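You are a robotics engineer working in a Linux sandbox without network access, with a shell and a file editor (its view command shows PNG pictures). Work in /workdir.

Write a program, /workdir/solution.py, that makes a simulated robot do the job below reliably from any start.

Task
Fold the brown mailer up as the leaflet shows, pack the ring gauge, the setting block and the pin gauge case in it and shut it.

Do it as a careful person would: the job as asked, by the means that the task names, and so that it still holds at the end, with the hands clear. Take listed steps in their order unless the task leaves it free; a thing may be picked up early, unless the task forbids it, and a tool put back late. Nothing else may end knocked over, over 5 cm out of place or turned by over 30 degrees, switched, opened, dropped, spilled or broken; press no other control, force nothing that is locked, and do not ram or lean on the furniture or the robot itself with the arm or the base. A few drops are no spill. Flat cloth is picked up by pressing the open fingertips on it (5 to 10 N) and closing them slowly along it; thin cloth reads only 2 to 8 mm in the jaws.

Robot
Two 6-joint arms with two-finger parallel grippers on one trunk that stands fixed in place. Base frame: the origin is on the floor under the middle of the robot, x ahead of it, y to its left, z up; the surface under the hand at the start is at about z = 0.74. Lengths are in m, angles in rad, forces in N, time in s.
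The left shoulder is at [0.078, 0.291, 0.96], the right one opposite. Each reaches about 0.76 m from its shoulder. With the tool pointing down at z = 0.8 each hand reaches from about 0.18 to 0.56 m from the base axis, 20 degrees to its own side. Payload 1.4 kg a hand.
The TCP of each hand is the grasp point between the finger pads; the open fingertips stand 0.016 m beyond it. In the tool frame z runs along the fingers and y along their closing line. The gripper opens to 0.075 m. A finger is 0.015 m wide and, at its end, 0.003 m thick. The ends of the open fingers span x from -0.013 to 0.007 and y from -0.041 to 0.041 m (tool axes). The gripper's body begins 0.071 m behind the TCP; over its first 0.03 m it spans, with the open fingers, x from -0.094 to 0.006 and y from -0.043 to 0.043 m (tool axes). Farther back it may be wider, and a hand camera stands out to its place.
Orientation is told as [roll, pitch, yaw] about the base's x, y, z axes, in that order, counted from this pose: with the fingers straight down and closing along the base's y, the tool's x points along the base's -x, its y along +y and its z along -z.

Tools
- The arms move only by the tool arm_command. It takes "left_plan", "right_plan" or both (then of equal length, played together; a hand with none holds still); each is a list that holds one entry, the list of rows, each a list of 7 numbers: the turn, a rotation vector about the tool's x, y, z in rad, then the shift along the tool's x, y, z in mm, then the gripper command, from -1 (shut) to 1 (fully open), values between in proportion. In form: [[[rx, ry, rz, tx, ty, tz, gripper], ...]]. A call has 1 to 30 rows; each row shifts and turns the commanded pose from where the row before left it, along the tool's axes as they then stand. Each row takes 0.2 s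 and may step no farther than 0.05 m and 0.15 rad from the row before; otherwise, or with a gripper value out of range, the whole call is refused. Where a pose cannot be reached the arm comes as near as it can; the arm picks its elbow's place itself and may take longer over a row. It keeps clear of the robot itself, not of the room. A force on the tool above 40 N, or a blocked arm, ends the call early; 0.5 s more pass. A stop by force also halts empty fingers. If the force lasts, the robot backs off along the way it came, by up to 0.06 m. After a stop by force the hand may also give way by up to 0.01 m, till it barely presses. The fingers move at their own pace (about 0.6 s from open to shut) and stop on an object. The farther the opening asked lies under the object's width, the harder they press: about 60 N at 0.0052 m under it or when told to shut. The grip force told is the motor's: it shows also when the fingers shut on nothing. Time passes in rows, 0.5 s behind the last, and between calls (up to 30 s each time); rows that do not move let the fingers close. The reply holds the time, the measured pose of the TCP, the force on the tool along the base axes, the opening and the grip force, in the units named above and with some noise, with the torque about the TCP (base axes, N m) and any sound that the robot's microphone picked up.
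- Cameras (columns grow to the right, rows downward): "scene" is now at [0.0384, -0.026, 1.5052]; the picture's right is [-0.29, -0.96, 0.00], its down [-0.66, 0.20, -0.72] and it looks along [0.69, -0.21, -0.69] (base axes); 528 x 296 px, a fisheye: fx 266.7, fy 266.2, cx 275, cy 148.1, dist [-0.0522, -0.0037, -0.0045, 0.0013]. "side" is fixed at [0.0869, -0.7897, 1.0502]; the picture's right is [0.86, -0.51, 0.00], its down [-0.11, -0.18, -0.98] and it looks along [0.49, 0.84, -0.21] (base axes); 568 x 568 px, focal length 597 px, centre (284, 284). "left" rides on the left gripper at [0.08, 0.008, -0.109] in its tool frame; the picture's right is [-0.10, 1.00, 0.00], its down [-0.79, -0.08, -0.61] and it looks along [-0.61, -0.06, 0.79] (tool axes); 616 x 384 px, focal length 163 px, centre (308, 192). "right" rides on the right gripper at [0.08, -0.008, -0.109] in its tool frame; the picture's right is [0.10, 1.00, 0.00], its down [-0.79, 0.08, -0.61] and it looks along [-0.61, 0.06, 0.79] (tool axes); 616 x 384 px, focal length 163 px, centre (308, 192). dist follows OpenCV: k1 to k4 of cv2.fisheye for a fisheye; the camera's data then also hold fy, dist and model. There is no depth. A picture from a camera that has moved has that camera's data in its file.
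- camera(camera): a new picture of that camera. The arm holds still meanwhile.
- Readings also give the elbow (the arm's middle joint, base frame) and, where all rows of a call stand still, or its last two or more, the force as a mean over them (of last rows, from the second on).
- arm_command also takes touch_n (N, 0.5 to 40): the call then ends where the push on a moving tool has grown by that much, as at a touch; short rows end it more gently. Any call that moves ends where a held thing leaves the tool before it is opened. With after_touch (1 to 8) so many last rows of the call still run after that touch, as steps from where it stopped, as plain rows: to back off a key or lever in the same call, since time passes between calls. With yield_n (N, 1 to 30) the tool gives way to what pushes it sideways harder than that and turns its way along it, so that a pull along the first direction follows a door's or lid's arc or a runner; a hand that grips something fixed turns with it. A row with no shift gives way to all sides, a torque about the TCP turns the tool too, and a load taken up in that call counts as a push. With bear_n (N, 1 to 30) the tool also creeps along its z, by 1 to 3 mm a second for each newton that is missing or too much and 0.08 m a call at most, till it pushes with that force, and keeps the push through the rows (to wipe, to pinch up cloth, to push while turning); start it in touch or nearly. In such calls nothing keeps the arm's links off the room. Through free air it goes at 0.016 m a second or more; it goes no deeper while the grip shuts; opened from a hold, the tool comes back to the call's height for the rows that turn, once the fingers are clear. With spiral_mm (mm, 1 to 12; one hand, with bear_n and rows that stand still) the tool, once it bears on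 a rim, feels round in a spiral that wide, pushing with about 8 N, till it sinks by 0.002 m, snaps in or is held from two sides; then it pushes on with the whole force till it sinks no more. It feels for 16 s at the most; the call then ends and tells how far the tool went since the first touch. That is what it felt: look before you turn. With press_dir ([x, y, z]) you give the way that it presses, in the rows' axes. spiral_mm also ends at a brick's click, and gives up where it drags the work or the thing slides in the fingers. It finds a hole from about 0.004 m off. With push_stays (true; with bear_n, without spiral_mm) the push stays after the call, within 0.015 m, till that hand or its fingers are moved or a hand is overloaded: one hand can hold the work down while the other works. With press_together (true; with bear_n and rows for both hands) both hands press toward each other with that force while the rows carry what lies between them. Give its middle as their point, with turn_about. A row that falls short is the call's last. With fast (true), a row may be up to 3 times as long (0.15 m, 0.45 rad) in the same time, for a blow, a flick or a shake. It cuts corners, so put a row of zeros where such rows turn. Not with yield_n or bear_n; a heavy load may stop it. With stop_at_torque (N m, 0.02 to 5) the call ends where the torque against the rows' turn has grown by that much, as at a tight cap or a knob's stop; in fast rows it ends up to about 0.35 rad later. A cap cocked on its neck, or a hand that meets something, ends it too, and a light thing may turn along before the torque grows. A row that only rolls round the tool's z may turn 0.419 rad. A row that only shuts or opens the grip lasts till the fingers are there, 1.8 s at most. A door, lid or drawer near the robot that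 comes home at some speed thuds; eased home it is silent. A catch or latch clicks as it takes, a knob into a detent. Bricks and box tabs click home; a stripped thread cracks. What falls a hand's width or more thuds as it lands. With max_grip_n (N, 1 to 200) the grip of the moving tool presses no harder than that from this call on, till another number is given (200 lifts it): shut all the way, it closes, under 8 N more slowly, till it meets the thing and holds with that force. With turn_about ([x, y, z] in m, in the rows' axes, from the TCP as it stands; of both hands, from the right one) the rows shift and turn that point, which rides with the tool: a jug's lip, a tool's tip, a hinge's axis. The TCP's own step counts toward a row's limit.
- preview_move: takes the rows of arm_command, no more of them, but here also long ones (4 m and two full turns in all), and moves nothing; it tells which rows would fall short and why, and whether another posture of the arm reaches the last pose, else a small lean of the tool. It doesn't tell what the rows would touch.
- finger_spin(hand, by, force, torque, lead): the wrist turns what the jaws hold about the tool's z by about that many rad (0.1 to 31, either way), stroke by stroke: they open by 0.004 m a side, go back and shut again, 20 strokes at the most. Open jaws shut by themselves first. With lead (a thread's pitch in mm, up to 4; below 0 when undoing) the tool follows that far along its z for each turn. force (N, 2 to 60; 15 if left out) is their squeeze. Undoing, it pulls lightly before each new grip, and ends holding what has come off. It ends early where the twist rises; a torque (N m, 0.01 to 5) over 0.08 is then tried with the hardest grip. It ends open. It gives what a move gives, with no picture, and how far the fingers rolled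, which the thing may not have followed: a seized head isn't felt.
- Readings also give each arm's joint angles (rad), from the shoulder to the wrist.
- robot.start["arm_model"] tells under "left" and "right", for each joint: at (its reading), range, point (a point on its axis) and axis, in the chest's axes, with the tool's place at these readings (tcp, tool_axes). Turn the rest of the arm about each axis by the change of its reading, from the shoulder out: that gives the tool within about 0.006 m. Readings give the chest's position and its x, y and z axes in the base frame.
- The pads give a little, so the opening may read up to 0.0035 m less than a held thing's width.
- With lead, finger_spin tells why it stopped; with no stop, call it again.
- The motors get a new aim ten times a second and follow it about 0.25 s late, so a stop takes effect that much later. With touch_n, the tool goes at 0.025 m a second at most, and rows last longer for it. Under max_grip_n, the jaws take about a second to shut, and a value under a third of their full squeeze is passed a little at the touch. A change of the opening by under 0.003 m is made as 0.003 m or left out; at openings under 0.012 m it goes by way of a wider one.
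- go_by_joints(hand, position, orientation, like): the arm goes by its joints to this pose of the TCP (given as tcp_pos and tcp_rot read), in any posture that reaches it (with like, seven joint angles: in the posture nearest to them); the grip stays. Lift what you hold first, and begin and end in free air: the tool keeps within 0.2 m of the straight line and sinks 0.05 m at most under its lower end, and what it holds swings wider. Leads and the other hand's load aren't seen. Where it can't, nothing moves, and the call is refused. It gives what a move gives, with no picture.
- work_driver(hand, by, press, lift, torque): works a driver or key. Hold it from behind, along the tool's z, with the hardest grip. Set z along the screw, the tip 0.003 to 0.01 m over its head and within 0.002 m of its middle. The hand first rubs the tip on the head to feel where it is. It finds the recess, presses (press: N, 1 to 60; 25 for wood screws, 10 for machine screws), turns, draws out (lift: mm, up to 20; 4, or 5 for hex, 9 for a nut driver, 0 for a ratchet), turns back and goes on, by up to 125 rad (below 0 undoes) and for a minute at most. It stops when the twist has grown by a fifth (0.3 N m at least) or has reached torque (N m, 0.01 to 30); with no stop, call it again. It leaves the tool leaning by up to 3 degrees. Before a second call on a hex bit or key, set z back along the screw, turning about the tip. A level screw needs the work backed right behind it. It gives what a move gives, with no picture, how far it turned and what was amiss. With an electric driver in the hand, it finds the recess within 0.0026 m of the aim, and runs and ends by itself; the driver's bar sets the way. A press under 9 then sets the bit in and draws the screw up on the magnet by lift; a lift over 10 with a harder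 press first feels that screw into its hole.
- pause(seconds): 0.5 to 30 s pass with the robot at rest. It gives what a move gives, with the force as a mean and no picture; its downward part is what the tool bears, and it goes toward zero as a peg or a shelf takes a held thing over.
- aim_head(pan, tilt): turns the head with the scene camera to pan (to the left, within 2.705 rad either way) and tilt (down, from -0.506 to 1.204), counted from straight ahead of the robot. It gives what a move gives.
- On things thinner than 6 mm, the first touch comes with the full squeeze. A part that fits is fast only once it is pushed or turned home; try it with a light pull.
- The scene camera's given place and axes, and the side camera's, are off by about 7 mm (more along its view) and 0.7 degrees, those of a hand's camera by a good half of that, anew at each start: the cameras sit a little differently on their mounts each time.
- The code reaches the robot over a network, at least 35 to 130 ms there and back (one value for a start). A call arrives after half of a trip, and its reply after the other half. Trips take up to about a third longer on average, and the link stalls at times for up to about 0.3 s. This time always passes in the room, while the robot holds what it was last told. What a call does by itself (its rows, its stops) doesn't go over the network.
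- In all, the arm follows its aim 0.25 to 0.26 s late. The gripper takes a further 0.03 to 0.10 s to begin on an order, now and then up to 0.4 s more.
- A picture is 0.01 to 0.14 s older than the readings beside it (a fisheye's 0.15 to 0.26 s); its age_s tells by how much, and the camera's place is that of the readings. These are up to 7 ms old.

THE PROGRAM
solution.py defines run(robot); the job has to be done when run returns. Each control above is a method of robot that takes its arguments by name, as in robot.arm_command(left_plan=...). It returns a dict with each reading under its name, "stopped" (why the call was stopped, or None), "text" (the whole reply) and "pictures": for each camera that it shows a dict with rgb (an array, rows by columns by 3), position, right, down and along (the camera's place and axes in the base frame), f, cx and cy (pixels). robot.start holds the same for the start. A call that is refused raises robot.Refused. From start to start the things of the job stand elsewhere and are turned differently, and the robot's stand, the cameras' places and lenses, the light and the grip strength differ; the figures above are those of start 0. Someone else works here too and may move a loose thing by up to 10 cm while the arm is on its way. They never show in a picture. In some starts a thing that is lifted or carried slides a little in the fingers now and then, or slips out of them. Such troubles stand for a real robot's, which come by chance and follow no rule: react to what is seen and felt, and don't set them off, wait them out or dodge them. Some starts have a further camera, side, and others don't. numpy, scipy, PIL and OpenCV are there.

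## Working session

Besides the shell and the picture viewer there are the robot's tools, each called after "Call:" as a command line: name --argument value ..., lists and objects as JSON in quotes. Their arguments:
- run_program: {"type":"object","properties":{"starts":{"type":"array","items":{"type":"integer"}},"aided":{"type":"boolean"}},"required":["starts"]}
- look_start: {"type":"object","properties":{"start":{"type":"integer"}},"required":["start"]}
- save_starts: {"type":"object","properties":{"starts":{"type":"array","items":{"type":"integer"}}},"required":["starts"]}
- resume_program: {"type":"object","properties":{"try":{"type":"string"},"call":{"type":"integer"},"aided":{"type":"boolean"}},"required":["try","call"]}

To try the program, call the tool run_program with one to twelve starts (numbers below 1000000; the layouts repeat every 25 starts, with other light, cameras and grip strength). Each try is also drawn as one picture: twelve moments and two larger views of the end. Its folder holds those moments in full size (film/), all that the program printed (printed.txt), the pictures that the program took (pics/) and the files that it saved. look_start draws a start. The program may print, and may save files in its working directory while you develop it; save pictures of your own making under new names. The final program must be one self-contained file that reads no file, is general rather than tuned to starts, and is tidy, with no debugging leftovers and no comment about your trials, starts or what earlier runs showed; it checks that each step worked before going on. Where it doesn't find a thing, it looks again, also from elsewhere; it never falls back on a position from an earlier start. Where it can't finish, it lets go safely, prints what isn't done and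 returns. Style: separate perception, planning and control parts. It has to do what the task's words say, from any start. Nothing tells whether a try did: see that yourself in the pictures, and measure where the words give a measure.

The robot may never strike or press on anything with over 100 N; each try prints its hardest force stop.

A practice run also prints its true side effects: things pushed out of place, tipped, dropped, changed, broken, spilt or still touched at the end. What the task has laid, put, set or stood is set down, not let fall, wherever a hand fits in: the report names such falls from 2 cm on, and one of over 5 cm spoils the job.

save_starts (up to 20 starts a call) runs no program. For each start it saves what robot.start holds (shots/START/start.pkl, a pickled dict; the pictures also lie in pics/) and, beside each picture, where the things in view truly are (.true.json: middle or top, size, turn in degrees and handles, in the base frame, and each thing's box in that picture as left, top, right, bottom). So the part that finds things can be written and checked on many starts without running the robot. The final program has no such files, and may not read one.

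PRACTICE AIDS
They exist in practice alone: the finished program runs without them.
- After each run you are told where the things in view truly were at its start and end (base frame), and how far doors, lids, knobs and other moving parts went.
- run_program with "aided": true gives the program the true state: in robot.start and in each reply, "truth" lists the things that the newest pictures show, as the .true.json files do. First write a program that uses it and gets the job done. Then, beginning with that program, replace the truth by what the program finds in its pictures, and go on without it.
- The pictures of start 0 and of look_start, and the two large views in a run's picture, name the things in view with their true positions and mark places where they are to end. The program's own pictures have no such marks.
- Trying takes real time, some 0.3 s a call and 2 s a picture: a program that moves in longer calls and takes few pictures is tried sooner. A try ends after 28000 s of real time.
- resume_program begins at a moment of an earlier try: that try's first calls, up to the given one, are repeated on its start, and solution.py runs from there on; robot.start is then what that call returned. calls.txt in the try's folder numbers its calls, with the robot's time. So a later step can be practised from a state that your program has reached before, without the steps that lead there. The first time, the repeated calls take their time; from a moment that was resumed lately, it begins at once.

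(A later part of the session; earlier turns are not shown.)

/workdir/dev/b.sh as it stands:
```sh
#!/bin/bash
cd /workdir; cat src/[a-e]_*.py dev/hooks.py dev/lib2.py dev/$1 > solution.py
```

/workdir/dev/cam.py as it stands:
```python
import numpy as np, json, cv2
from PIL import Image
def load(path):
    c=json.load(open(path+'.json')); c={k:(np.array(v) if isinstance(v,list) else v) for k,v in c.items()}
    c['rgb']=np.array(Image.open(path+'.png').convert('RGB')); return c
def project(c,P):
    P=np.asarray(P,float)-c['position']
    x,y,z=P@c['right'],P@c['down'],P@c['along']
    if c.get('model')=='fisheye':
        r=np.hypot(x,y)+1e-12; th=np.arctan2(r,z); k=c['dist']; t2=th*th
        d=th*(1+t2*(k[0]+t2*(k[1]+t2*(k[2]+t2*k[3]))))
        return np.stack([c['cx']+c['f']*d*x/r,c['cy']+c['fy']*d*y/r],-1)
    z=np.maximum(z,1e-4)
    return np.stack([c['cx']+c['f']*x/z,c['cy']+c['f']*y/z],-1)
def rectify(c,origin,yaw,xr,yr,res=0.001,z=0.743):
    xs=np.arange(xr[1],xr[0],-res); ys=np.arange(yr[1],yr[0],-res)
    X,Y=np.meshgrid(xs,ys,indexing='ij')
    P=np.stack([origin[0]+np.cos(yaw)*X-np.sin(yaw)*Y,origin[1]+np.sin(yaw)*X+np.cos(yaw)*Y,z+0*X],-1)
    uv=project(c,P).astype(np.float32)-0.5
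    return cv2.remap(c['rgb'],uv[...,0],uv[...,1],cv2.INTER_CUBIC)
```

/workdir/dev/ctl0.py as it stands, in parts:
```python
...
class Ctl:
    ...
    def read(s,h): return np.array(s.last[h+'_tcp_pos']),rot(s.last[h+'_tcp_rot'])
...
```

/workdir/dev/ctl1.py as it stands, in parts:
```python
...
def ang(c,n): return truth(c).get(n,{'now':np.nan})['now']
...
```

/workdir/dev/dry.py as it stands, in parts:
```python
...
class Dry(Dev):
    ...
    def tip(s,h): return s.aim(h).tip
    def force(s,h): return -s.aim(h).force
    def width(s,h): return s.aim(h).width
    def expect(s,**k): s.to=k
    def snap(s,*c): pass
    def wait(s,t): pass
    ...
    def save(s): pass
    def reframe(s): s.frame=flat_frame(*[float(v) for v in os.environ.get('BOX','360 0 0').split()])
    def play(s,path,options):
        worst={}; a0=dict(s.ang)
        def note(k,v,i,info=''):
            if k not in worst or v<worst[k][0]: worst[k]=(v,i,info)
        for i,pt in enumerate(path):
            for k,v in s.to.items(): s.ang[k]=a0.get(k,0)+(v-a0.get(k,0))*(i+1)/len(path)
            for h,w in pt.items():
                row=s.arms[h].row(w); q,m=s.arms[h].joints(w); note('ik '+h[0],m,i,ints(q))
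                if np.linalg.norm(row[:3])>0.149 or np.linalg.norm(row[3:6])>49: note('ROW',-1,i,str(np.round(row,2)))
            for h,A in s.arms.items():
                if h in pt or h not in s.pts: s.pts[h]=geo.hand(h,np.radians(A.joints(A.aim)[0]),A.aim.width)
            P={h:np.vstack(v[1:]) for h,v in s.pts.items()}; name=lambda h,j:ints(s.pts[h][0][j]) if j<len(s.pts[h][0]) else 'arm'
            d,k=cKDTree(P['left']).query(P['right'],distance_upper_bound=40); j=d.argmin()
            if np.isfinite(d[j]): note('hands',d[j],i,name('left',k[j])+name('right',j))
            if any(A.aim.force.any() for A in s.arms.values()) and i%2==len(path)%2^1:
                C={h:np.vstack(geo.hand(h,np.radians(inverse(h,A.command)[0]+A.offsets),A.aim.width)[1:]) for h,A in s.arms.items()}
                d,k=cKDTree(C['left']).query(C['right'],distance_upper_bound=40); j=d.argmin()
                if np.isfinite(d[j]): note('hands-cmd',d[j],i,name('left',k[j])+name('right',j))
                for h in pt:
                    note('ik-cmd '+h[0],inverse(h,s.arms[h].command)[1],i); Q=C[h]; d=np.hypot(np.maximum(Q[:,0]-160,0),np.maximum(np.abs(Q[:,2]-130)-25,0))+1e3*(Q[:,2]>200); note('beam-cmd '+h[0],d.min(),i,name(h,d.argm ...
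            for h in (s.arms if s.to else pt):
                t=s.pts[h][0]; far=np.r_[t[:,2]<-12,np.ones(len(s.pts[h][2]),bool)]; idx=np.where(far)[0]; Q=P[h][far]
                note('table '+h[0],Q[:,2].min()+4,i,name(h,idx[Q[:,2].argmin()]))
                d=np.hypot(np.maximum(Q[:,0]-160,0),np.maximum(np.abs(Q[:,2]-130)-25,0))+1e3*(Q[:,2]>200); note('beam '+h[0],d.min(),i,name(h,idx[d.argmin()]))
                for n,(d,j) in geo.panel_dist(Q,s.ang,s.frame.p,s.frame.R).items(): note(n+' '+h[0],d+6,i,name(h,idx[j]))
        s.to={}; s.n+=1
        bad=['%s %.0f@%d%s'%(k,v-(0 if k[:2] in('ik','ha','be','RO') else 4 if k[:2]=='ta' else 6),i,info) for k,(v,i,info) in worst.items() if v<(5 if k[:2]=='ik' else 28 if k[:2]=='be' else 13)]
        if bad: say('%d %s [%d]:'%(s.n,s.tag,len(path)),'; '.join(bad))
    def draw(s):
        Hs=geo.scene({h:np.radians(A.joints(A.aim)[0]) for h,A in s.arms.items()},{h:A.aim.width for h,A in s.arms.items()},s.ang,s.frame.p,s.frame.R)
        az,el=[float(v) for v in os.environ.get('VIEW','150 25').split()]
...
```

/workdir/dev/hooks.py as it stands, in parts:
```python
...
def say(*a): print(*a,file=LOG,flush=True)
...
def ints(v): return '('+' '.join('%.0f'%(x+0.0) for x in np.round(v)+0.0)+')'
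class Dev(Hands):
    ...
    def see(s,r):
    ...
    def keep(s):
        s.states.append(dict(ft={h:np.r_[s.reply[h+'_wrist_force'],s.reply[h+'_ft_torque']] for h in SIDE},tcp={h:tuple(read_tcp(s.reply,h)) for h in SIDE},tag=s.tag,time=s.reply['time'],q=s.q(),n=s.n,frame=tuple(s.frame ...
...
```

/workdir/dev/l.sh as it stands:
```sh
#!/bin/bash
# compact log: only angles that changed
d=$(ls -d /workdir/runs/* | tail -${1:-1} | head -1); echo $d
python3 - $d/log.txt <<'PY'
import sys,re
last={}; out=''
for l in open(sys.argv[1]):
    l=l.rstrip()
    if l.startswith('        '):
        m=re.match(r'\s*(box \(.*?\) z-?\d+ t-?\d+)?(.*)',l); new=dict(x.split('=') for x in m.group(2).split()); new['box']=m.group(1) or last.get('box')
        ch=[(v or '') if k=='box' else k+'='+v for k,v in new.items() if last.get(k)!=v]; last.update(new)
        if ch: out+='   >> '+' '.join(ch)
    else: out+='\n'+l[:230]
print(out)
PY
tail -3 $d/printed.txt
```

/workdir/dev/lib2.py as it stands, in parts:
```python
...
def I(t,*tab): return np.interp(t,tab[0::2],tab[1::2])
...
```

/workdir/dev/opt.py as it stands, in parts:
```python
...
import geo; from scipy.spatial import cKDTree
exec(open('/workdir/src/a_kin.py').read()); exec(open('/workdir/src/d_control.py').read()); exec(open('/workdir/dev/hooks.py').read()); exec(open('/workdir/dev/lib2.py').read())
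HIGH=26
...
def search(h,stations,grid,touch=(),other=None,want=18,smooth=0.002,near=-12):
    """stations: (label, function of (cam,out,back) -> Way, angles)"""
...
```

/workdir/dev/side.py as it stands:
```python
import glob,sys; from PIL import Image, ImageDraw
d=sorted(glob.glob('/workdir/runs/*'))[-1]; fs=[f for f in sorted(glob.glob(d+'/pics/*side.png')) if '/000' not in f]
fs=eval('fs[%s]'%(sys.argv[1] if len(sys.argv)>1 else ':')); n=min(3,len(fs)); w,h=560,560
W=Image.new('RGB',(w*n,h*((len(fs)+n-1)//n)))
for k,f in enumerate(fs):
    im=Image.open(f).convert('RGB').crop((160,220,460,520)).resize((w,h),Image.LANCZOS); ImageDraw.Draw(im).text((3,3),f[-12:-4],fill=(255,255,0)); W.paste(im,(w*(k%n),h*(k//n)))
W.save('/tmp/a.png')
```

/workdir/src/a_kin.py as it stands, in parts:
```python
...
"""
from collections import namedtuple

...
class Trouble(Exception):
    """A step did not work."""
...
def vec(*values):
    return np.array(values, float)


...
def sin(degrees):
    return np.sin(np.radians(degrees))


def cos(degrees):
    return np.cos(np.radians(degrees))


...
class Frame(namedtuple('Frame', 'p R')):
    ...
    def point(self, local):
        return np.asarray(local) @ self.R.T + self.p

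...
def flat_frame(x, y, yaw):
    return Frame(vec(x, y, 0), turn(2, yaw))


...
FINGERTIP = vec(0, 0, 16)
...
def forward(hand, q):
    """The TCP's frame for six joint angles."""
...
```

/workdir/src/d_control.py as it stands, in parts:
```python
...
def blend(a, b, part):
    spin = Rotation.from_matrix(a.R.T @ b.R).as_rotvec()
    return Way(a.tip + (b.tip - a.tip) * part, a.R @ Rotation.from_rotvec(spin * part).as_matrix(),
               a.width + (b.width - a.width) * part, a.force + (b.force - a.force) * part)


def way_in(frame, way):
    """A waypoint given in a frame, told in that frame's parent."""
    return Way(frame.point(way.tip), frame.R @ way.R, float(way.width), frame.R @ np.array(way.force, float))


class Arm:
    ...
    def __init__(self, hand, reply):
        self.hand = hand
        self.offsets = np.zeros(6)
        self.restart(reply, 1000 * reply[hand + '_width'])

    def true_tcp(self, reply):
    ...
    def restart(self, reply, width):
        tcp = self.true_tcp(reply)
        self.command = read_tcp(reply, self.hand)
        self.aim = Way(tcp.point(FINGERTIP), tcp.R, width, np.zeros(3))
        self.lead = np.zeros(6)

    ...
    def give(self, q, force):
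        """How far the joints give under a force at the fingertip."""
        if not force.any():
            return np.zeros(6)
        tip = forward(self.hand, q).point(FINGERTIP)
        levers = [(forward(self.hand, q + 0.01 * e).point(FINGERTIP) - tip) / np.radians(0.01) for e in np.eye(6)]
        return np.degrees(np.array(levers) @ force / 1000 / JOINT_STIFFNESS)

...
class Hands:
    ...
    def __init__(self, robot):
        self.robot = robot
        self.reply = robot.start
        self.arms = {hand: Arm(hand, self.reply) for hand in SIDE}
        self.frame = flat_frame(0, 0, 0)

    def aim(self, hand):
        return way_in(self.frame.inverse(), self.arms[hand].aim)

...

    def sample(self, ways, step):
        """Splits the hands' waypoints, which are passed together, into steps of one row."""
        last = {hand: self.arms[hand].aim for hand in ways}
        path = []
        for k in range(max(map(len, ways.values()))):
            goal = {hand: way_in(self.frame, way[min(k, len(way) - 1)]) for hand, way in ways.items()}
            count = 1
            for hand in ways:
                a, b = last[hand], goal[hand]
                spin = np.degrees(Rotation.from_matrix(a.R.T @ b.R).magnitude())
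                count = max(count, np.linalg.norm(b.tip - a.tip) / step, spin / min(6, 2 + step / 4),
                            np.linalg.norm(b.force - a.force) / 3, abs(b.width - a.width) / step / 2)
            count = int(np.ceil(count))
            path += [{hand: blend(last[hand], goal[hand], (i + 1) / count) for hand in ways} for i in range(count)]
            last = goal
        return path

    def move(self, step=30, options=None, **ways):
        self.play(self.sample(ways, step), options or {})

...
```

```bash
cd /workdir/dev; ./l.sh; python3 side.py
```

```text
/workdir/runs/055_start2
   >> F=92 B=88 Lid=-18 Lfe=97 Lbe=94 Lw=2 Rfe=90 Rbe=91 Rt=1 box (375 5 -4) z0 t0
restored /workdir/runs/054_start2/states.pkl 149
#150 362s  | l (0 160 140) err(2 0 4) F(-1 -1 -3) w0.0   >> Rw=1
#151 364s curl | l (-12 239 14) err(-1 0 -1) F(1 0 2) w44.9   >> Lt=-1
#152 367s curl | l (-12 232 6) err(-2 2 0) F(-1 6 7) w45.4
#153 372s curl | l (-12 166 85) err(-3 -2 2) F(-2 2 1) w45.1   >> Lt=17 Li=72 box (374 5 -3) z0 t0
#154 375s curl | l (-12 237 62) err(2 0 3) F(1 -1 -3) w44.9   >> Lt=4 Li=30
#155 377s roll | l (-2 268 18) err(1 0 1) F(-4 -3 2) w0.0
#156 378s roll | l (-2 230 16) err(0 0 0) F(5 3 -2) w0.0   >> Lt=5 Li=31
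#157 381s roll | l (-2 182 68) err(2 1 1) F(1 2 0) w0.0   >> Lo=26 Lt=10 Li=48 box (374 5 -3) z1 t0
#158 383s roll | l (-2 159 91) err(2 1 3) F(-2 3 -1) w45.1   >> Lo=54 Lt=11 Li=50 box (374 4 -3) z1 t0
#159 385s roll | l (-2 111 103) err(0 2 -1) F(-2 2 0) w72.1   >> Lo=83 Li=52 box (374 4 -3) z0 t0
#160 387s roll | l (-2 84 76) err(-1 7 1) F(-4 4 4) w71.7   >> Lo=90 Lt=18 Li=81
#161 389s roll | l (-2 94 42) err(1 4 0) F(-3 0 4) w72.1   >> F=91 Lfe=101 Lo=91 Lt=22 Li=114 Rfe=91 Rbe=92 Lbe=99
#162 390s roll | l (2 94 30) err(4 -7 4) F(-2 0 2) w64.3   >> B=87 Lfe=99 Lo=90 Lt=19 Li=120 Lbe=96
#163 392s roll | l (2 100 22) err(5 -9 5) F(0 -1 3) w40.5   >> Lfe=94 Lt=21 Li=132 Lbe=92
#164 394s roll | l (2 100 22) err(5 -9 4) F(-1 -1 3) w25.0   >> Lfe=90 Lt=27 Li=134 Rfe=92 Lbe=90
#165 396s roll | l (2 100 22) err(5 -4 4) F(-1 1 3) w14.8   >> Lt=46 Li=126
#166 397s roll | l (2 100 22) err(5 -2 3) F(-1 0 2) w10.9   >> Lt=53 Li=124
#167 399s roll | l (2 100 22) err(5 -1 3) F(1 -2 0) w8.3   >> Lt=57 Li=123
#168 pic side   >> Li=122
#169 pic left
#170 400s roll | l (2 100 22) err(5 -1 3) F(0 -1 2) w20.4   >> Lt=53 Li=120
#171 401s roll | l (2 100 22) err(4 -2 1) F(1 -1 2) w39.6   >> Lt=47 Li=117
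#172 pic side
#173 pic left
```

```bash
cd /workdir/dev; python3 - <<'EOF'
import glob; from PIL import Image
d=sorted(glob.glob('/workdir/runs/*'))[-1]
fs=sorted(glob.glob(d+'/pics/*left.png'))[-2:]
W=Image.new('RGB',(1400,700))
for k,f in enumerate(fs): W.paste(Image.open(f).convert('RGB').crop((218,110,398,290)).resize((700,700),Image.LANCZOS),(700*k,0))
W.save('/tmp/a.png')
EOF
grep -n "tab\|slot" flatfit.py | head
```

```text
(no output)
```

View /tmp/a.png

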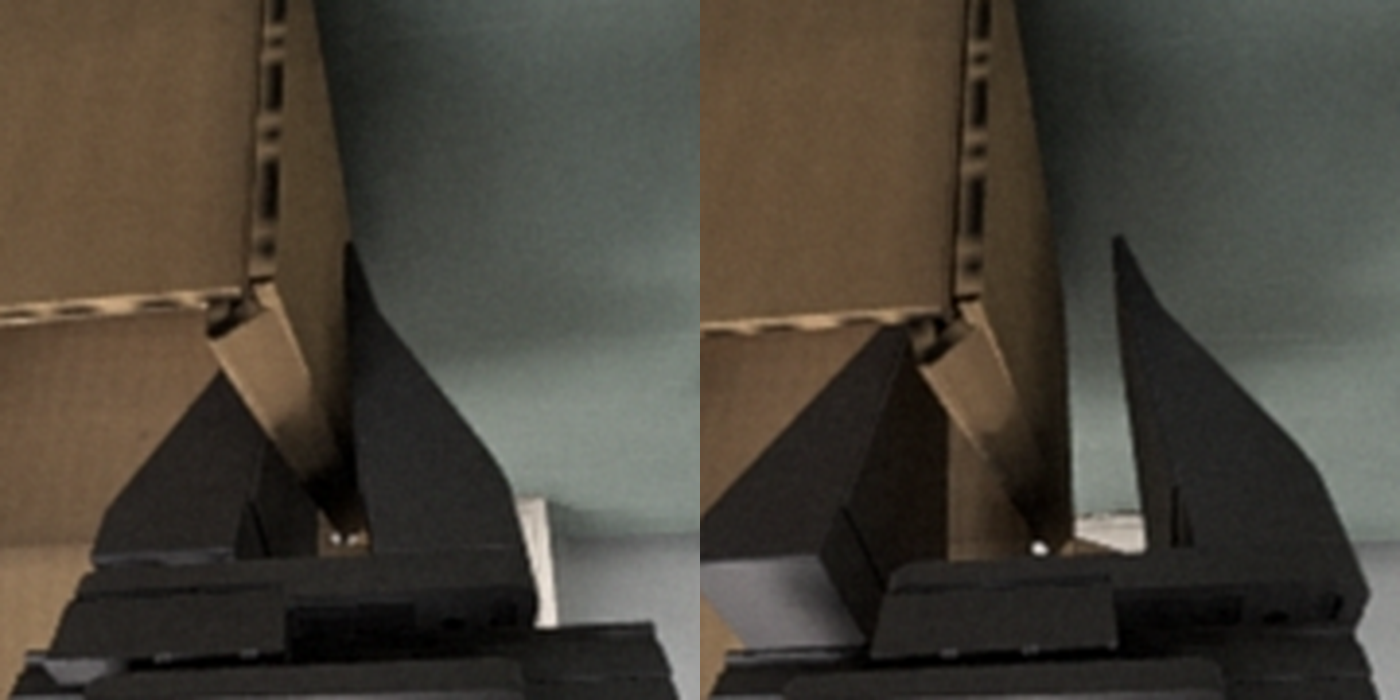

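```bash
cd /workdir/dev; cat > exp15.py <<'EOF'
def experiment(c):
    c.reframe(); c.guard=25; K,H='left','right'; c.tag='press'
    def Q(w,z,x=18,y=100,Fz=0,b=36): return W(K,x,y,z,180,0,b,w,(0,0,-Fz))
    if os.environ.get('DRY'): c.ang.update(F=90,B=88,Lw=2,Lid=-18,Rbe=90,Rfe=90,Lbe=90,Lfe=90,Lo=90,Lt=55,Li=123); c.move(left=[Q(10,22,2,b=22)],right=[W(H,3,98,10,180,0,28)]); say('----')
    c.move(4,left=[Q(14,22,2,b=22)]); c.move(4,left=[Q(14,22)]); c.move(4,left=[Q(10,22)]*2)
    for z,F in ((14,0),(10,6),(10,12),(9,18),(8,24)):
        c.move(3,left=[Q(10,z,Fz=F)]*2)
    c.snap('side',K); c.move(4,left=[Q(10,20)]); c.move(5,left=[Q(22,22)]); c.move(5,left=[Q(40,22)]); c.snap('side',K)
EOF
./b.sh exp15.py; BOX="375 5 -4" python3 dry.py 2>&1 | tail -32 | sed 's/R[fb]e r[^;]*;\?//g' | grep "Lw\|Lid\|beam\|ik\|F l" | cut -c1-220
```

```text
(no output)
```

Call:
resume_program --try "055_start2" --call 166 --aided true

```text
start 2: the program ran to its end; ended at 403 s after 6 calls; force stops 0; side effects: mailer right front ear is still touched; mailer right back ear is still touched; mailer left side is still touched; mailer left inner is still touched; picture: runs/056_start2/film.png
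truly, at the start (base frame, m): brown mailer middle [0.389, 0.031, 0.741], turned -88.0 degrees; ring gauge middle [0.727, 0.368, 0.748], turned -105.0 degrees; brown mailer inside top [0.393, 0.031, 0.743], turned -88.0 degrees; setting block middle [0.535, 0.274, 0.748], turned 149.0 degrees; pin gauge case middle [0.511, -0.377, 0.748], turned -105.0 degrees; brown mailer right front ear middle [0.297, -0.1, 0.741], turned to -0.0 degrees (shut 90.0, open 0.0); brown mailer front wall middle [0.292, 0.027, 0.741], turned to 0.0 degrees (shut 90.0, open 0.0); brown mailer right outer wall middle [0.394, -0.109, 0.741], turned to -0.0 degrees (shut 90.0, open 0.0); brown mailer right wall top middle [0.396, -0.149, 0.741], turned to 0.0 degrees (shut 90.0, open 0.0); brown mailer right inner wall middle [0.397, -0.188, 0.741], turned to 0.0 degrees (shut 90.0, open 0.0); brown mailer right back ear middle [0.491, -0.093, 0.741], turned to 0.0 degrees (shut 90.0, open 0.0); brown mailer left front ear middle [0.288, 0.155, 0.741], turned to -0.0 degrees (shut 90.0, open 0.0); brown mailer back wall middle [0.488, 0.034, 0.741], turned to -0.0 degrees (shut 90.0, open 0.0); brown mailer left inner wall middle [0.382, 0.25, 0.741], turned to 0.0 degrees (shut 90.0, open 0.0); brown mailer left outer wall middle [0.385, 0.171, 0.741], turned to 0.0 degrees (shut 90.0, open 0.0); brown mailer left wall top middle [0.383, 0.211, 0.741], turned to 0.0 degrees (shut 90.0, open 0.0)
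truly, at the end (base frame, m): brown mailer middle [0.374, 0.004, 0.742], turned -93.0 degrees; ring gauge middle [0.727, 0.368, 0.748], turned -105.0 degrees; brown mailer inside top [0.378, 0.004, 0.743], turned -93.0 degrees; setting block middle [0.535, 0.274, 0.748], turned 149.0 degrees; pin gauge case middle [0.511, -0.377, 0.748], turned -105.0 degrees; brown mailer left outer wall middle [0.38, 0.107, 0.778], turned to 90.4 degrees (shut 90.0, open 0.0); brown mailer left inner wall middle [0.379, 0.101, 0.782], turned to 121.8 degrees (shut 90.0, open 0.0); brown mailer right front ear middle [0.336, -0.093, 0.776], turned to 91.8 degrees (shut 90.0, open 0.0); brown mailer left front ear middle [0.346, 0.106, 0.776], turned to 90.0 degrees (shut 90.0, open 0.0); brown mailer left wall top middle [0.379, 0.104, 0.816], turned to 56.8 degrees (shut 90.0, open 0.0); brown mailer right outer wall middle [0.367, -0.135, 0.742], turned to 0.2 degrees (shut 90.0, open 0.0); brown mailer right back ear middle [0.404, -0.096, 0.778], turned to 92.1 degrees (shut 90.0, open 0.0); brown mailer right wall top middle [0.364, -0.175, 0.742], turned to 0.8 degrees (shut 90.0, open 0.0); brown mailer front wall middle [0.313, 0.008, 0.778], turned to 91.2 degrees (shut 90.0, open 0.0); brown mailer back wall middle [0.437, 0.001, 0.778], turned to 87.0 degrees (shut 90.0, open 0.0); brown mailer right inner wall middle [0.362, -0.214, 0.743], turned to 0.3 degrees (shut 90.0, open 0.0)
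truly, parts that move: brown mailer right front ear turns from 90 (shut) to 0 (open) degrees: -0 at the start, -0 to 91.8 on the way, 91.8 at the end; brown mailer front wall turns from 90 (shut) to 0 (open) degrees: 0 at the start, 0 to 92.2 on the way, 91.2 at the end; brown mailer right outer wall turns from 90 (shut) to 0 (open) degrees: -0 at the start, -0 to 0.3 on the way, 0.2 at the end; brown mailer right wall top turns from 90 (shut) to 0 (open) degrees: 0 at the start, 0 to 0.9 on the way, 0.8 at the end; brown mailer right inner wall turns from 90 (shut) to 0 (open) degrees: 0 at the start, 0 to 0.3 on the way, 0.3 at the end; brown mailer right back ear turns from 90 (shut) to 0 (open) degrees: 0 at the start, 0 to 92.1 on the way, 92.1 at the end; brown mailer left front ear turns from 90 (shut) to 0 (open) degrees: -0 at the start, -0 to 101.3 on the way, 90 at the end; brown mailer back wall turns from 90 (shut) to 0 (open) degrees: -0 at the start, -0 to 87.6 on the way, 87 at the end
```

```bash
cd /workdir/dev; ./l.sh; python3 side.py
```

```text
/workdir/runs/056_start2
   >> F=91 B=87 Lfe=90 Lbe=90 Lo=90 Lt=53 Li=124 Rfe=92 Rbe=92 Rt=1 box (374 4 -3) z0 t0
restored /workdir/runs/055_start2/states.pkl 166
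#167 399s press | l (2 100 22) err(6 -4 3) F(0 0 1) w13.9   >> Lt=51 Li=123 box (374 4 -3) z1 t0
#168 400s press | l (18 100 22) err(-6 -3 2) F(0 -1 0) w13.9   >> box (374 4 -3) z0 t0
#169 402s press | l (12 98 23) err(0 0 0) F(1 0 0) w9.7
   !! stopped in row 2 (left hand): the held thing left the tool; the commanded pose is now the measured one ['stopped in row 2 (left hand): the held thing left the tool; the commanded pose is now the measured one']   >> Lt=56 Li=122 box (374 4 -3) z1 t0
TROUBLE a move fell short: stopped in row 2 (left hand): the held thing left the tool; the commanded pose is now the measured one
#170 pic left
#171 pic right   >> Lt=57
#172 pic side
```

```bash
cd /workdir; python3 - <<'EOF'
s=open('src/d_control.py').read()
a=s.index("    def sample(self")
s=s[:a]+'''    def sample(self, goals, step):
        """Splits a list of goals, each with a waypoint for every moving hand, into steps of one row."""
        last = {hand: self.arms[hand].aim for hand in goals[0]}
        path = []
        for goal in goals:
            count = 1
            for hand in goal:
                a, b = last[hand], goal[hand]
                spin = np.degrees(Rotation.from_matrix(a.R.T @ b.R).magnitude())
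                count = max(count, np.linalg.norm(b.tip - a.tip) / step, spin / min(6, 2 + step / 4),
                            np.linalg.norm(b.force - a.force) / 3, abs(b.width - a.width) / step / 2)
            count = int(np.ceil(count - 1e-6))
            path += [{hand: blend(last[hand], goal[hand], (i + 1) / count) for hand in goal} for i in range(count)]
            last = goal
        return path

    def move(self, step=30, options=None, **ways):
        """Passes the waypoints of one or both hands together, at most step mm a row."""
        goals = [{hand: way_in(self.frame, way[min(k, len(way) - 1)]) for hand, way in ways.items()}
                 for k in range(max(map(len, ways.values())))]
        path = self.sample(goals, step)
        while path:
            done = self.play(path[:30], options or {})
            path = path[done:] and self.sample(path[done:], step)

    def play(self, path, options):
        """Makes one call and tells how many of its rows are done."""
        plans = {hand + '_plan': [[self.arms[hand].row(point[hand]) for point in path]] for hand in path[0]}
        self.reply = self.robot.arm_command(**plans, **options)
        stopped = self.reply['stopped'] or ('out of reach' if 'out of reach' in self.reply['text'] else '')
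        if not stopped:
            return len(path)
        for hand in path[0]:
            self.arms[hand].restart(self.reply, self.arms[hand].aim.width)
        row = re.search(r'row (\\d+)', stopped)
        if row and 'left the tool' in stopped and not self.carrying:
            return max(int(row.group(1)) - 1, 1)
        raise Trouble('a move fell short: ' + stopped)
'''
s=s.replace("        self.frame = flat_frame(0, 0, 0)\n","        self.frame = flat_frame(0, 0, 0)\n        self.carrying = False\n")
open('src/d_control.py','w').write(s)
s=open('src/a_kin.py').read()
s=s.replace("from collections import namedtuple","import re\nfrom collections import namedtuple")
open('src/a_kin.py','w').write(s)
s=open('dev/hooks.py').read()
a=s.index("    def play(s,path,options):"); b=s.index("    def snap(")
s=s[:a]+'''    def play(s,path,options):
        try: done=super().play(path,options)
        finally:
            s.n+=1; r=s.reply
            if not s.quiet: say('#%d %.0fs %s'%(s.n,r['time'],s.tag),*['| %s %s err%s F%s w%.1f'%(h[0],ints(s.aim(h).tip),ints(s.tip(h)-s.aim(h).tip),ints(s.force(h)),s.width(h)) for h in path[0]])
            odd=[l for l in r['text'].split('\\n') if not l.startswith(('time','left_','right_','chest','head pan','left joints','right joints','truth'))]
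            if odd or r['stopped']: say('   !! #%d'%s.n,[o[:110] for o in odd])
            s.see(r); s.keep()
        if s.guard and s.box and np.hypot(s.box[0]-s.frame.p[0],s.box[1]-s.frame.p[1])>s.guard: s.guard=0; raise Trouble('box moved')
        return done
'''+s[b:]
open('dev/hooks.py','w').write(s)
s=open('dev/dry.py').read()
s=s.replace("'; '.join(bad))\n","'; '.join(bad))\n        return len(path)\n")
s=s.replace("    def play(s,path,options):\n        worst","    def move(s,step=30,options=None,**ways):\n        s.play(s.sample([{h:way_in(s.frame,w[min(k,len(w)-1)]) for h,w in ways.items()} for k in range(max(map(len,ways.values())))],step),options)\n    def play(s,path,options):\n        worst")
open('dev/dry.py','w').write(s)
EOF
cd dev; ./b.sh exp15.py; BOX="375 5 -4" python3 dry.py 2>&1 | tail -3 | cut -c1-120
```

```text
9 press [3]: Lfe l 2@1(6 0 -71); Lbe l 4@1(-8 5 -15); Lo l -1@1(6 4 -71); Lt l -1@1(1 0 -71); Li l -0@1(1 -5 -12)
10 press [8]: Lfe l 3@0(6 0 -71); Lbe l 4@0(-8 5 -15); Lo l 0@0(-7 5 -38); Lt l -1@0(6 0 -71); Li l -0@0(1 -5 -12)
11 press [2]: Lfe l 7@0(-3 8 -28); Lbe l 7@0(-9 8 -12); Lo l 3@0(-35 8 -24); Lt l 3@0(7 8 -55); Li l 3@0(1 -8 -12)
```

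Call:
resume_program --try "055_start2" --call 166 --aided true

```text
start 2: the program ran to its end; ended at 412 s after 13 calls; force stops 0; side effects: mailer right front ear is still touched; mailer right back ear is still touched; mailer left side is still touched; mailer left inner is still touched; mailer left roll is still touched; picture: runs/057_start2/film.png
truly, at the start (base frame, m): brown mailer middle [0.389, 0.031, 0.741], turned -88.0 degrees; ring gauge middle [0.727, 0.368, 0.748], turned -105.0 degrees; brown mailer inside top [0.393, 0.031, 0.743], turned -88.0 degrees; setting block middle [0.535, 0.274, 0.748], turned 149.0 degrees; pin gauge case middle [0.511, -0.377, 0.748], turned -105.0 degrees; brown mailer right front ear middle [0.297, -0.1, 0.741], turned to -0.0 degrees (shut 90.0, open 0.0); brown mailer front wall middle [0.292, 0.027, 0.741], turned to 0.0 degrees (shut 90.0, open 0.0); brown mailer right outer wall middle [0.394, -0.109, 0.741], turned to -0.0 degrees (shut 90.0, open 0.0); brown mailer right wall top middle [0.396, -0.149, 0.741], turned to 0.0 degrees (shut 90.0, open 0.0); brown mailer right inner wall middle [0.397, -0.188, 0.741], turned to 0.0 degrees (shut 90.0, open 0.0); brown mailer right back ear middle [0.491, -0.093, 0.741], turned to 0.0 degrees (shut 90.0, open 0.0); brown mailer left front ear middle [0.288, 0.155, 0.741], turned to -0.0 degrees (shut 90.0, open 0.0); brown mailer back wall middle [0.488, 0.034, 0.741], turned to -0.0 degrees (shut 90.0, open 0.0); brown mailer left inner wall middle [0.382, 0.25, 0.741], turned to 0.0 degrees (shut 90.0, open 0.0); brown mailer left outer wall middle [0.385, 0.171, 0.741], turned to 0.0 degrees (shut 90.0, open 0.0); brown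 mailer left wall top middle [0.383, 0.211, 0.741], turned to 0.0 degrees (shut 90.0, open 0.0)
truly, at the end (base frame, m): brown mailer middle [0.377, 0.003, 0.742], turned -95.0 degrees; ring gauge middle [0.727, 0.368, 0.748], turned -105.0 degrees; brown mailer inside top [0.381, 0.002, 0.743], turned -95.0 degrees; setting block middle [0.535, 0.274, 0.748], turned 149.0 degrees; pin gauge case middle [0.511, -0.377, 0.748], turned -105.0 degrees; brown mailer left outer wall middle [0.385, 0.106, 0.778], turned to 89.9 degrees (shut 90.0, open 0.0); brown mailer left inner wall middle [0.385, 0.099, 0.781], turned to 109.0 degrees (shut 90.0, open 0.0); brown mailer right front ear middle [0.336, -0.093, 0.776], turned to 93.2 degrees (shut 90.0, open 0.0); brown mailer left front ear middle [0.352, 0.105, 0.776], turned to 89.6 degrees (shut 90.0, open 0.0); brown mailer left wall top middle [0.385, 0.102, 0.816], turned to 70.1 degrees (shut 90.0, open 0.0); brown mailer right outer wall middle [0.365, -0.137, 0.742], turned to 0.2 degrees (shut 90.0, open 0.0); brown mailer right back ear middle [0.404, -0.098, 0.778], turned to 93.8 degrees (shut 90.0, open 0.0); brown mailer right wall top middle [0.362, -0.177, 0.742], turned to 0.8 degrees (shut 90.0, open 0.0); brown mailer front wall middle [0.316, 0.008, 0.778], turned to 91.1 degrees (shut 90.0, open 0.0); brown mailer back wall middle [0.44, -0.003, 0.778], turned to 87.0 degrees (shut 90.0, open 0.0); brown mailer right inner wall middle [0.359, -0.216, 0.743], turned to 0.3 degrees (shut 90.0, open 0.0)
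truly, parts that move: brown mailer right front ear turns from 90 (shut) to 0 (open) degrees: -0 at the start, -0 to 93.2 on the way, 93.2 at the end; brown mailer front wall turns from 90 (shut) to 0 (open) degrees: 0 at the start, 0 to 91.2 on the way, 91.1 at the end; brown mailer right outer wall turns from 90 (shut) to 0 (open) degrees: -0 at the start, -0 to 0.3 on the way, 0.2 at the end; brown mailer right wall top turns from 90 (shut) to 0 (open) degrees: 0 at the start, 0 to 0.8 on the way, 0.8 at the end; brown mailer right inner wall turns from 90 (shut) to 0 (open) degrees: 0 at the start, 0 to 0.3 on the way, 0.3 at the end; brown mailer right back ear turns from 90 (shut) to 0 (open) degrees: 0 at the start, 0 to 93.8 on the way, 93.8 at the end; brown mailer left front ear turns from 90 (shut) to 0 (open) degrees: -0 at the start, -0 to 90.1 on the way, 89.6 at the end; brown mailer back wall turns from 90 (shut) to 0 (open) degrees: -0 at the start, -0 to 87 on the way, 87 at the end
```

```bash
cd /workdir/dev; ./l.sh; python3 side.py
```

```text
/workdir/runs/057_start2
   >> F=91 B=87 Lfe=90 Lo=90 Lt=53 Li=124 Rfe=92 Rbe=92 Rt=1 box (374 4 -3) z0 t0
restored /workdir/runs/055_start2/states.pkl 166
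#167 399s press | l (2 100 22) err(6 -4 4) F(0 0 0) w13.9   >> Lt=51 Li=123 box (374 4 -3) z1 t0
#168 400s press | l (18 100 22) err(-6 -3 2) F(1 -1 0) w14.1   >> box (374 4 -3) z0 t0
#169 403s press | l (14 98 25) err(0 0 0) F(1 0 0) w8.8
   !! #169 ['stopped in row 2 (left hand): the held thing left the tool; the commanded pose is now the measured one']   >> Lt=57 Li=122 box (374 4 -3) z1 t0
#170 404s press | l (18 100 22) err(0 -2 2) F(-4 0 3) w10.5   >> Li=121 Rfe=93 Rbe=93 box (376 3 -4) z1 t0
#171 405s press | l (18 100 14) err(2 -2 6) F(-2 -1 6) w10.5   >> Lt=58 Rbe=94
#172 406s press | l (18 100 10) err(1 -2 8) F(-4 0 18) w10.2   >> Lt=60 Li=119
#173 408s press | l (21 96 20) err(0 0 0) F(-1 0 1) w10.4
   !! #173 ['stopped in row 3 (left hand): the held thing left the tool; the commanded pose is now the measured one']   >> Lt=65 Li=114 box (377 3 -5) z1 t0
#174 410s press | l (18 100 10) err(1 -3 5) F(-3 2 24) w10.2   >> Lt=68 Li=111
#175 411s press | l (18 100 9) err(-5 -1 0) F(-2 -1 27) w10.2   >> Lt=70 Li=110
#176 412s press | l (12 100 8) err(0 0 0) F(-2 1 31) w10.4
   !! #176 ["left hand out of reach, approached as far as the arm can: row 2 (row 2: the arm would meet the robot's body; s"]   >> Li=109
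TROUBLE a move fell short: out of reach
#177 pic left
#178 pic right
#179 pic side
```

```bash
cd /workdir/dev; cat > exp16.py <<'EOF'
def experiment(c):
    c.reframe(); c.guard=25; K,H='left','right'; c.tag='top'
    def T(y,z,out,w,Fy=0,Fz=0,back=20,x=0):
        return W(K,x,y+cos(out)*w/2,z-sin(out)*w/2,180,out,back,w,(0,-Fy,-Fz))
    if os.environ.get('DRY'): c.ang.update(F=90,B=88,Lw=2,Lid=-18,Rbe=90,Rfe=90,Lbe=90,Lfe=90,Lo=90,Lt=11,Li=52); c.move(left=[T(76,112,15,72)],right=[W(H,3,98,10,180,0,28)]); say('----')
    c.move(5,left=[T(84,102,15,50,1.5,1),T(91,92,12,30,3,2)])
    for y,z,Fy,Fz in ((90,88,5,4),(89,84,6,7),(88,80,6,10),(88,75,5,12),(88,70,3,14),(89,65,1,14),(90,58,0,12)):
        c.move(3,left=[T(y,z,I(z,60,0,90,10),I(z,60,17,75,22,90,30),Fy,Fz)]*2)
    c.snap(K,'side')
    def Q(w,z,y=100,Fz=0): return W(K,0,y,z,180,0,20,w,(0,0,-Fz))
    c.move(4,left=[Q(16,40,98,4)]); c.move(4,left=[Q(14,22,99,2)]); c.move(4,left=[Q(9.6,22)]*4); c.snap(K); c.move(5,left=[Q(40,22)]); c.snap('side',K)
EOF
./b.sh exp16.py; BOX="375 5 -4" python3 dry.py 2>&1 | tail -32 | sed 's/R[fb]e r[^;]*;\?//g' | grep "Lw\|Lid\|beam\|ik\|F l" | cut -c1-220
```

```text
(no output)
```

Call:
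resume_program --try "055_start2" --call 159 --aided true

```text
start 2: the program ran to its end; ended at 402 s after 17 calls; force stops 0; side effects: mailer right front ear is still touched; mailer right back ear is still touched; mailer left inner is still touched; picture: runs/058_start2/film.png
truly, at the start (base frame, m): brown mailer middle [0.389, 0.031, 0.741], turned -88.0 degrees; ring gauge middle [0.727, 0.368, 0.748], turned -105.0 degrees; brown mailer inside top [0.393, 0.031, 0.743], turned -88.0 degrees; setting block middle [0.535, 0.274, 0.748], turned 149.0 degrees; pin gauge case middle [0.511, -0.377, 0.748], turned -105.0 degrees; brown mailer right front ear middle [0.297, -0.1, 0.741], turned to -0.0 degrees (shut 90.0, open 0.0); brown mailer front wall middle [0.292, 0.027, 0.741], turned to 0.0 degrees (shut 90.0, open 0.0); brown mailer right outer wall middle [0.394, -0.109, 0.741], turned to -0.0 degrees (shut 90.0, open 0.0); brown mailer right wall top middle [0.396, -0.149, 0.741], turned to 0.0 degrees (shut 90.0, open 0.0); brown mailer right inner wall middle [0.397, -0.188, 0.741], turned to 0.0 degrees (shut 90.0, open 0.0); brown mailer right back ear middle [0.491, -0.093, 0.741], turned to 0.0 degrees (shut 90.0, open 0.0); brown mailer left front ear middle [0.288, 0.155, 0.741], turned to -0.0 degrees (shut 90.0, open 0.0); brown mailer back wall middle [0.488, 0.034, 0.741], turned to -0.0 degrees (shut 90.0, open 0.0); brown mailer left inner wall middle [0.382, 0.25, 0.741], turned to 0.0 degrees (shut 90.0, open 0.0); brown mailer left outer wall middle [0.385, 0.171, 0.741], turned to 0.0 degrees (shut 90.0, open 0.0); brown mailer left wall top middle [0.383, 0.211, 0.741], turned to 0.0 degrees (shut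 90.0, open 0.0)
truly, at the end (base frame, m): brown mailer middle [0.375, 0.008, 0.741], turned -94.0 degrees; ring gauge middle [0.727, 0.368, 0.748], turned -105.0 degrees; brown mailer inside top [0.379, 0.008, 0.743], turned -94.0 degrees; setting block middle [0.535, 0.274, 0.748], turned 149.0 degrees; pin gauge case middle [0.511, -0.377, 0.748], turned -105.0 degrees; brown mailer right front ear middle [0.336, -0.089, 0.776], turned to 91.7 degrees (shut 90.0, open 0.0); brown mailer left inner wall middle [0.38, 0.091, 0.782], turned to 69.8 degrees (shut 90.0, open 0.0); brown mailer right outer wall middle [0.366, -0.132, 0.742], turned to 0.2 degrees (shut 90.0, open 0.0); brown mailer right back ear middle [0.405, -0.093, 0.778], turned to 92.0 degrees (shut 90.0, open 0.0); brown mailer left wall top middle [0.382, 0.109, 0.815], turned to 86.4 degrees (shut 90.0, open 0.0); brown mailer left outer wall middle [0.382, 0.112, 0.778], turned to 88.8 degrees (shut 90.0, open 0.0); brown mailer left front ear middle [0.348, 0.11, 0.776], turned to 89.5 degrees (shut 90.0, open 0.0); brown mailer right wall top middle [0.364, -0.171, 0.742], turned to 0.8 degrees (shut 90.0, open 0.0); brown mailer back wall middle [0.439, 0.004, 0.778], turned to 86.8 degrees (shut 90.0, open 0.0); brown mailer front wall middle [0.314, 0.012, 0.778], turned to 91.1 degrees (shut 90.0, open 0.0); brown mailer right inner wall middle [0.361, -0.211, 0.743], turned to 0.3 degrees (shut 90.0, open 0.0)
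truly, parts that move: brown mailer right front ear turns from 90 (shut) to 0 (open) degrees: -0 at the start, -0 to 91.7 on the way, 91.7 at the end; brown mailer front wall turns from 90 (shut) to 0 (open) degrees: 0 at the start, 0 to 92.2 on the way, 91.1 at the end; brown mailer right outer wall turns from 90 (shut) to 0 (open) degrees: -0 at the start, -0 to 0.3 on the way, 0.2 at the end; brown mailer right wall top turns from 90 (shut) to 0 (open) degrees: 0 at the start, 0 to 0.9 on the way, 0.8 at the end; brown mailer right inner wall turns from 90 (shut) to 0 (open) degrees: 0 at the start, 0 to 0.3 on the way, 0.3 at the end; brown mailer right back ear turns from 90 (shut) to 0 (open) degrees: 0 at the start, 0 to 92 on the way, 92 at the end; brown mailer left front ear turns from 90 (shut) to 0 (open) degrees: -0 at the start, -0 to 96.8 on the way, 89.5 at the end; brown mailer back wall turns from 90 (shut) to 0 (open) degrees: -0 at the start, -0 to 87.6 on the way, 86.8 at the end
```

```bash
cd /workdir/dev; ./l.sh; python3 side.py
```

```text
/workdir/runs/058_start2
   >> F=92 Lfe=97 Lbe=94 Lo=83 Lt=11 Li=52 Lw=2 Rfe=90 Rbe=91 Rt=1 box (374 4 -3) z0 t0
restored /workdir/runs/055_start2/states.pkl 159
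#160 387s top | l (0 106 89) err(1 -12 3) F(-2 2 3) w29.9   >> Lo=78 Lt=15 Li=71
#161 388s top | l (0 104 86) err(0 -21 6) F(-2 2 4) w29.9   >> Lo=85 Li=67
#162 389s top | l (0 102 82) err(0 -26 8) F(-2 2 8) w26.9   >> Lo=90 Lt=16 Li=65
#163 390s top | l (0 100 79) err(-1 -24 7) F(-2 3 12) w23.6   >> Lt=25 Li=74
#164 392s top | l (0 99 74) err(-1 -22 11) F(-3 2 16) w23.6   >> Li=73
#165 393s top | l (0 98 69) err(-1 -20 14) F(-4 2 20) w20.6   >> Lt=27 Li=71
#166 394s top | l (0 98 65) err(0 -17 17) F(-3 0 23) w17.2   >> Lt=37 Li=62
#167 395s top | l (0 98 58) err(0 -16 21) F(-5 0 24) w17.2   >> Lo=88 Lt=55 Li=43
#168 pic left
#169 pic side
#170 397s top | l (0 98 40) err(0 -15 36) F(-6 0 27) w17.3   >> Lt=63 Li=35 Rfe=91
#171 399s top | l (0 99 22) err(9 -27 14) F(-2 -5 9) w13.8   >> F=91 B=87 Lfe=90 Lo=89 Lt=86 Li=73 Rfe=92 Rbe=92 Lbe=89 box (374 5 -3) z0 t0
#172 400s top | l (0 100 22) err(9 -26 14) F(0 -6 7) w8.8
#173 pic left
#174 402s top | l (0 100 22) err(11 -39 17) F(-3 -8 7) w39.3   >> Li=70 box (375 8 -4) z0 t0
#175 pic side
#176 pic left
```

```bash
cd /workdir/dev; cat > exp17.py <<'EOF'
def experiment(c):
    c.reframe(); c.guard=25; K,H='left','right'; c.tag='again'
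    def T(y,z,out,Fy=0,Fz=0,back=22,w=72,x=-2):
        return W(K,x,y+cos(out)*w/2,z-sin(out)*w/2,180,out,back,w,(0,Fy,Fz))
    def B(p,r=52): return T(98-r*sin(p)+4*cos(p),74+r*cos(p)+2*sin(p),I(p,30,15,90,3),-2*cos(p),-2*sin(p),22)
    def Q(w,z,y=100,Fz=0): return W(K,2,y,z,180,0,22,w,(0,0,Fz))
    c.move(6,left=[Q(14,45,75),Q(14,80,65),Q(14,110,70)]); c.move(left=[T(75,115,5)]); c.snap('side')
    c.move(8,left=[T(65,90,3)]+[B(p) for p in (90,110,130)]); c.move(5,**{K:[Q(64,30,94)]})
    for w in (40,24,14,10,0):
        c.move(3,**{K:[Q(w,22)]*2})
    c.snap('side',K); c.move(5,**{K:[Q(20,22)]}); c.move(5,**{K:[Q(40,22)]}); c.snap('side',K)
EOF
./b.sh exp17.py
```

```text
(no output)
```

Call:
resume_program --try "058_start2" --call 171 --aided true

```text
start 2: the program ran to its end; ended at 419 s after 16 calls; force stops 0; side effects: mailer right front ear is still touched; mailer right back ear is still touched; picture: runs/059_start2/film.png
truly, at the start (base frame, m): brown mailer middle [0.389, 0.031, 0.741], turned -88.0 degrees; ring gauge middle [0.727, 0.368, 0.748], turned -105.0 degrees; brown mailer inside top [0.393, 0.031, 0.743], turned -88.0 degrees; setting block middle [0.535, 0.274, 0.748], turned 149.0 degrees; pin gauge case middle [0.511, -0.377, 0.748], turned -105.0 degrees; brown mailer right front ear middle [0.297, -0.1, 0.741], turned to -0.0 degrees (shut 90.0, open 0.0); brown mailer front wall middle [0.292, 0.027, 0.741], turned to 0.0 degrees (shut 90.0, open 0.0); brown mailer right outer wall middle [0.394, -0.109, 0.741], turned to -0.0 degrees (shut 90.0, open 0.0); brown mailer right wall top middle [0.396, -0.149, 0.741], turned to 0.0 degrees (shut 90.0, open 0.0); brown mailer right inner wall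 middle [0.397, -0.188, 0.741], turned to 0.0 degrees (shut 90.0, open 0.0); brown mailer right back ear middle [0.491, -0.093, 0.741], turned to 0.0 degrees (shut 90.0, open 0.0); brown mailer left front ear middle [0.288, 0.155, 0.741], turned to -0.0 degrees (shut 90.0, open 0.0); brown mailer back wall middle [0.488, 0.034, 0.741], turned to -0.0 degrees (shut 90.0, open 0.0); brown mailer left inner wall middle [0.382, 0.25, 0.741], turned to 0.0 degrees (shut 90.0, open 0.0); brown mailer left outer wall middle [0.385, 0.171, 0.741], turned to 0.0 degrees (shut 90.0, open 0.0); brown mailer left wall top middle [0.383, 0.211, 0.741], turned to 0.0 degrees (shut 90.0, open 0.0)
truly, at the end (base frame, m): brown mailer middle [0.374, 0.005, 0.741], turned -93.0 degrees; ring gauge middle [0.727, 0.368, 0.748], turned -105.0 degrees; brown mailer inside top [0.378, 0.004, 0.743], turned -93.0 degrees; pin gauge case middle [0.511, -0.377, 0.748], turned -105.0 degrees; brown mailer right front ear middle [0.336, -0.093, 0.776], turned to 91.9 degrees (shut 90.0, open 0.0); brown mailer left front ear middle [0.346, 0.108, 0.776], turned to 85.5 degrees (shut 90.0, open 0.0); brown mailer left outer wall middle [0.381, 0.143, 0.751], turned to 15.5 degrees (shut 90.0, open 0.0); brown mailer left back ear middle [0.414, 0.105, 0.778], turned to 85.6 degrees (shut 90.0, open 0.0); brown mailer right outer wall middle [0.366, -0.135, 0.742], turned to 0.2 degrees (shut 90.0, open 0.0); brown mailer right back ear middle [0.404, -0.096, 0.778], turned to 92.3 degrees (shut 90.0, open 0.0); brown mailer left wall top middle [0.382, 0.18, 0.764], turned to 44.0 degrees (shut 90.0, open 0.0); brown mailer left inner wall middle [0.382, 0.176, 0.802], turned to 39.3 degrees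 (shut 90.0, open 0.0); brown mailer right wall top middle [0.364, -0.175, 0.742], turned to 0.8 degrees (shut 90.0, open 0.0); brown mailer front wall middle [0.313, 0.008, 0.778], turned to 91.2 degrees (shut 90.0, open 0.0); brown mailer right inner wall middle [0.362, -0.214, 0.743], turned to 0.3 degrees (shut 90.0, open 0.0); brown mailer back wall middle [0.437, 0.001, 0.778], turned to 86.9 degrees (shut 90.0, open 0.0)
truly, parts that move: brown mailer right front ear turns from 90 (shut) to 0 (open) degrees: -0 at the start, -0 to 91.9 on the way, 91.9 at the end; brown mailer front wall turns from 90 (shut) to 0 (open) degrees: 0 at the start, 0 to 92.2 on the way, 91.2 at the end; brown mailer right outer wall turns from 90 (shut) to 0 (open) degrees: -0 at the start, -0 to 0.3 on the way, 0.2 at the end; brown mailer right wall top turns from 90 (shut) to 0 (open) degrees: 0 at the start, 0 to 0.8 on the way, 0.8 at the end; brown mailer right inner wall turns from 90 (shut) to 0 (open) degrees: 0 at the start, 0 to 0.3 on the way, 0.3 at the end; brown mailer right back ear turns from 90 (shut) to 0 (open) degrees: 0 at the start, 0 to 92.3 on the way, 92.3 at the end; brown mailer left front ear turns from 90 (shut) to 0 (open) degrees: -0 at the start, -0 to 96.8 on the way, 85.5 at the end; brown mailer back wall turns from 90 (shut) to 0 (open) degrees: -0 at the start, -0 to 86.9 on the way, 86.9 at the end
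```

```bash
cd /workdir/dev; ./l.sh; python3 side.py
```

```text
/workdir/runs/059_start2
   >> F=91 B=87 Lfe=90 Lbe=89 Lo=89 Lt=86 Li=73 Rfe=92 Rbe=92 Rt=1 box (374 5 -3) z0 t0
restored /workdir/runs/058_start2/states.pkl 171
#172 403s again | l (2 70 110) err(3 3 2) F(-1 0 -2) w14.3   >> Lo=51 Lt=47 Li=42 Lw=2 box (374 5 -3) z1 t0
#173 404s again | l (-2 111 112) err(2 0 3) F(4 -3 1) w72.1   >> Lo=29 Lt=39 Li=35 box (374 5 -3) z0 t0
#174 pic side
#175 408s again | l (-2 92 40) err(-1 10 -4) F(-2 1 2) w72.1   >> Lo=14 Lt=45 Li=40
#176 409s again | l (2 94 30) err(2 0 1) F(-3 2 0) w63.9   >> Lo=16 Lt=44 Li=39 box (374 5 -3) z1 t0
#177 410s again | l (2 100 22) err(-1 4 -1) F(0 0 1) w39.9   >> box (374 5 -3) z0 t0
#178 412s again | l (2 100 22) err(-1 4 -1) F(-1 0 1) w24.0
#179 413s again | l (2 100 22) err(-1 4 -1) F(1 0 2) w13.9
#180 414s again | l (2 100 22) err(-1 4 -1) F(0 0 1) w10.0   >> Lfe=88 Lbe=88
#181 416s again | l (2 100 22) err(-1 3 -1) F(0 0 1) w2.4   >> Lfe=86 Lbe=86 box (374 5 -3) z1 t0
#182 pic side
#183 pic left
#184 418s again | l (2 100 22) err(-1 4 -2) F(-1 0 0) w20.2   >> box (374 5 -3) z0 t0
#185 419s again | l (2 100 22) err(-1 4 -2) F(-1 1 0) w40.1
#186 pic side
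#187 pic left
```

```bash
cd /workdir; python3 - <<'EOF'
s=open('src/d_control.py').read()
s=s.replace("        self.offsets = np.zeros(6)\n","        self.offsets = np.zeros(6)\n        self.contact = FINGERTIP\n")
s=s.replace("""under a force at the fingertip.""","""under a force at the point of contact.""").replace("tip = forward(self.hand, q).point(FINGERTIP)","tip = forward(self.hand, q).point(self.contact)").replace("(forward(self.hand, q + 0.01 * e).point(FINGERTIP) - tip)","(forward(self.hand, q + 0.01 * e).point(self.contact) - tip)")
open('src/d_control.py','w').write(s)
EOF
cd dev; cat > exp15.py <<'EOF'
def experiment(c):
    c.reframe(); c.guard=25; K,H='left','right'; c.tag='press'
    def Q(w,z,x=20,y=100,Fz=0,b=33): return W(K,x,y,z,180,0,b,w,(0,0,-Fz))
    if os.environ.get('DRY'): c.ang.update(F=90,B=88,Lw=2,Lid=-18,Rbe=90,Rfe=90,Lbe=90,Lfe=90,Lo=90,Lt=55,Li=123); c.move(left=[Q(10,22,2,b=22)],right=[W(H,3,98,10,180,0,28)]); say('----')
    c.move(4,left=[Q(14,26)]); c.arms[K].contact=vec(6,0,-62)
    for z,F in ((17,0),(16,10),(15,18),(15,23),(14,27),(14,30)):
        c.move(3,left=[Q(14,z,Fz=F)]*2)
    c.snap('side',K); c.move(3,dict(max_grip_n=20),left=[Q(0,14,Fz=28)]*7); c.snap(K); c.move(3,dict(max_grip_n=200),left=[Q(0,14,Fz=28)]*4); c.snap(K)
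    c.move(5,left=[Q(22,14,Fz=20)]); c.move(4,left=[Q(22,24)]); c.move(5,left=[Q(40,24)]); c.snap('side',K)
EOF
./b.sh exp15.py; BOX="375 5 -4" python3 dry.py 2>&1 | tail -32 | sed 's/R[fb]e r[^;]*;\?//g' | grep "Lw\|Lid\|beam\|ik\|F l" | cut -c1-220
```

```text
(no output)
```

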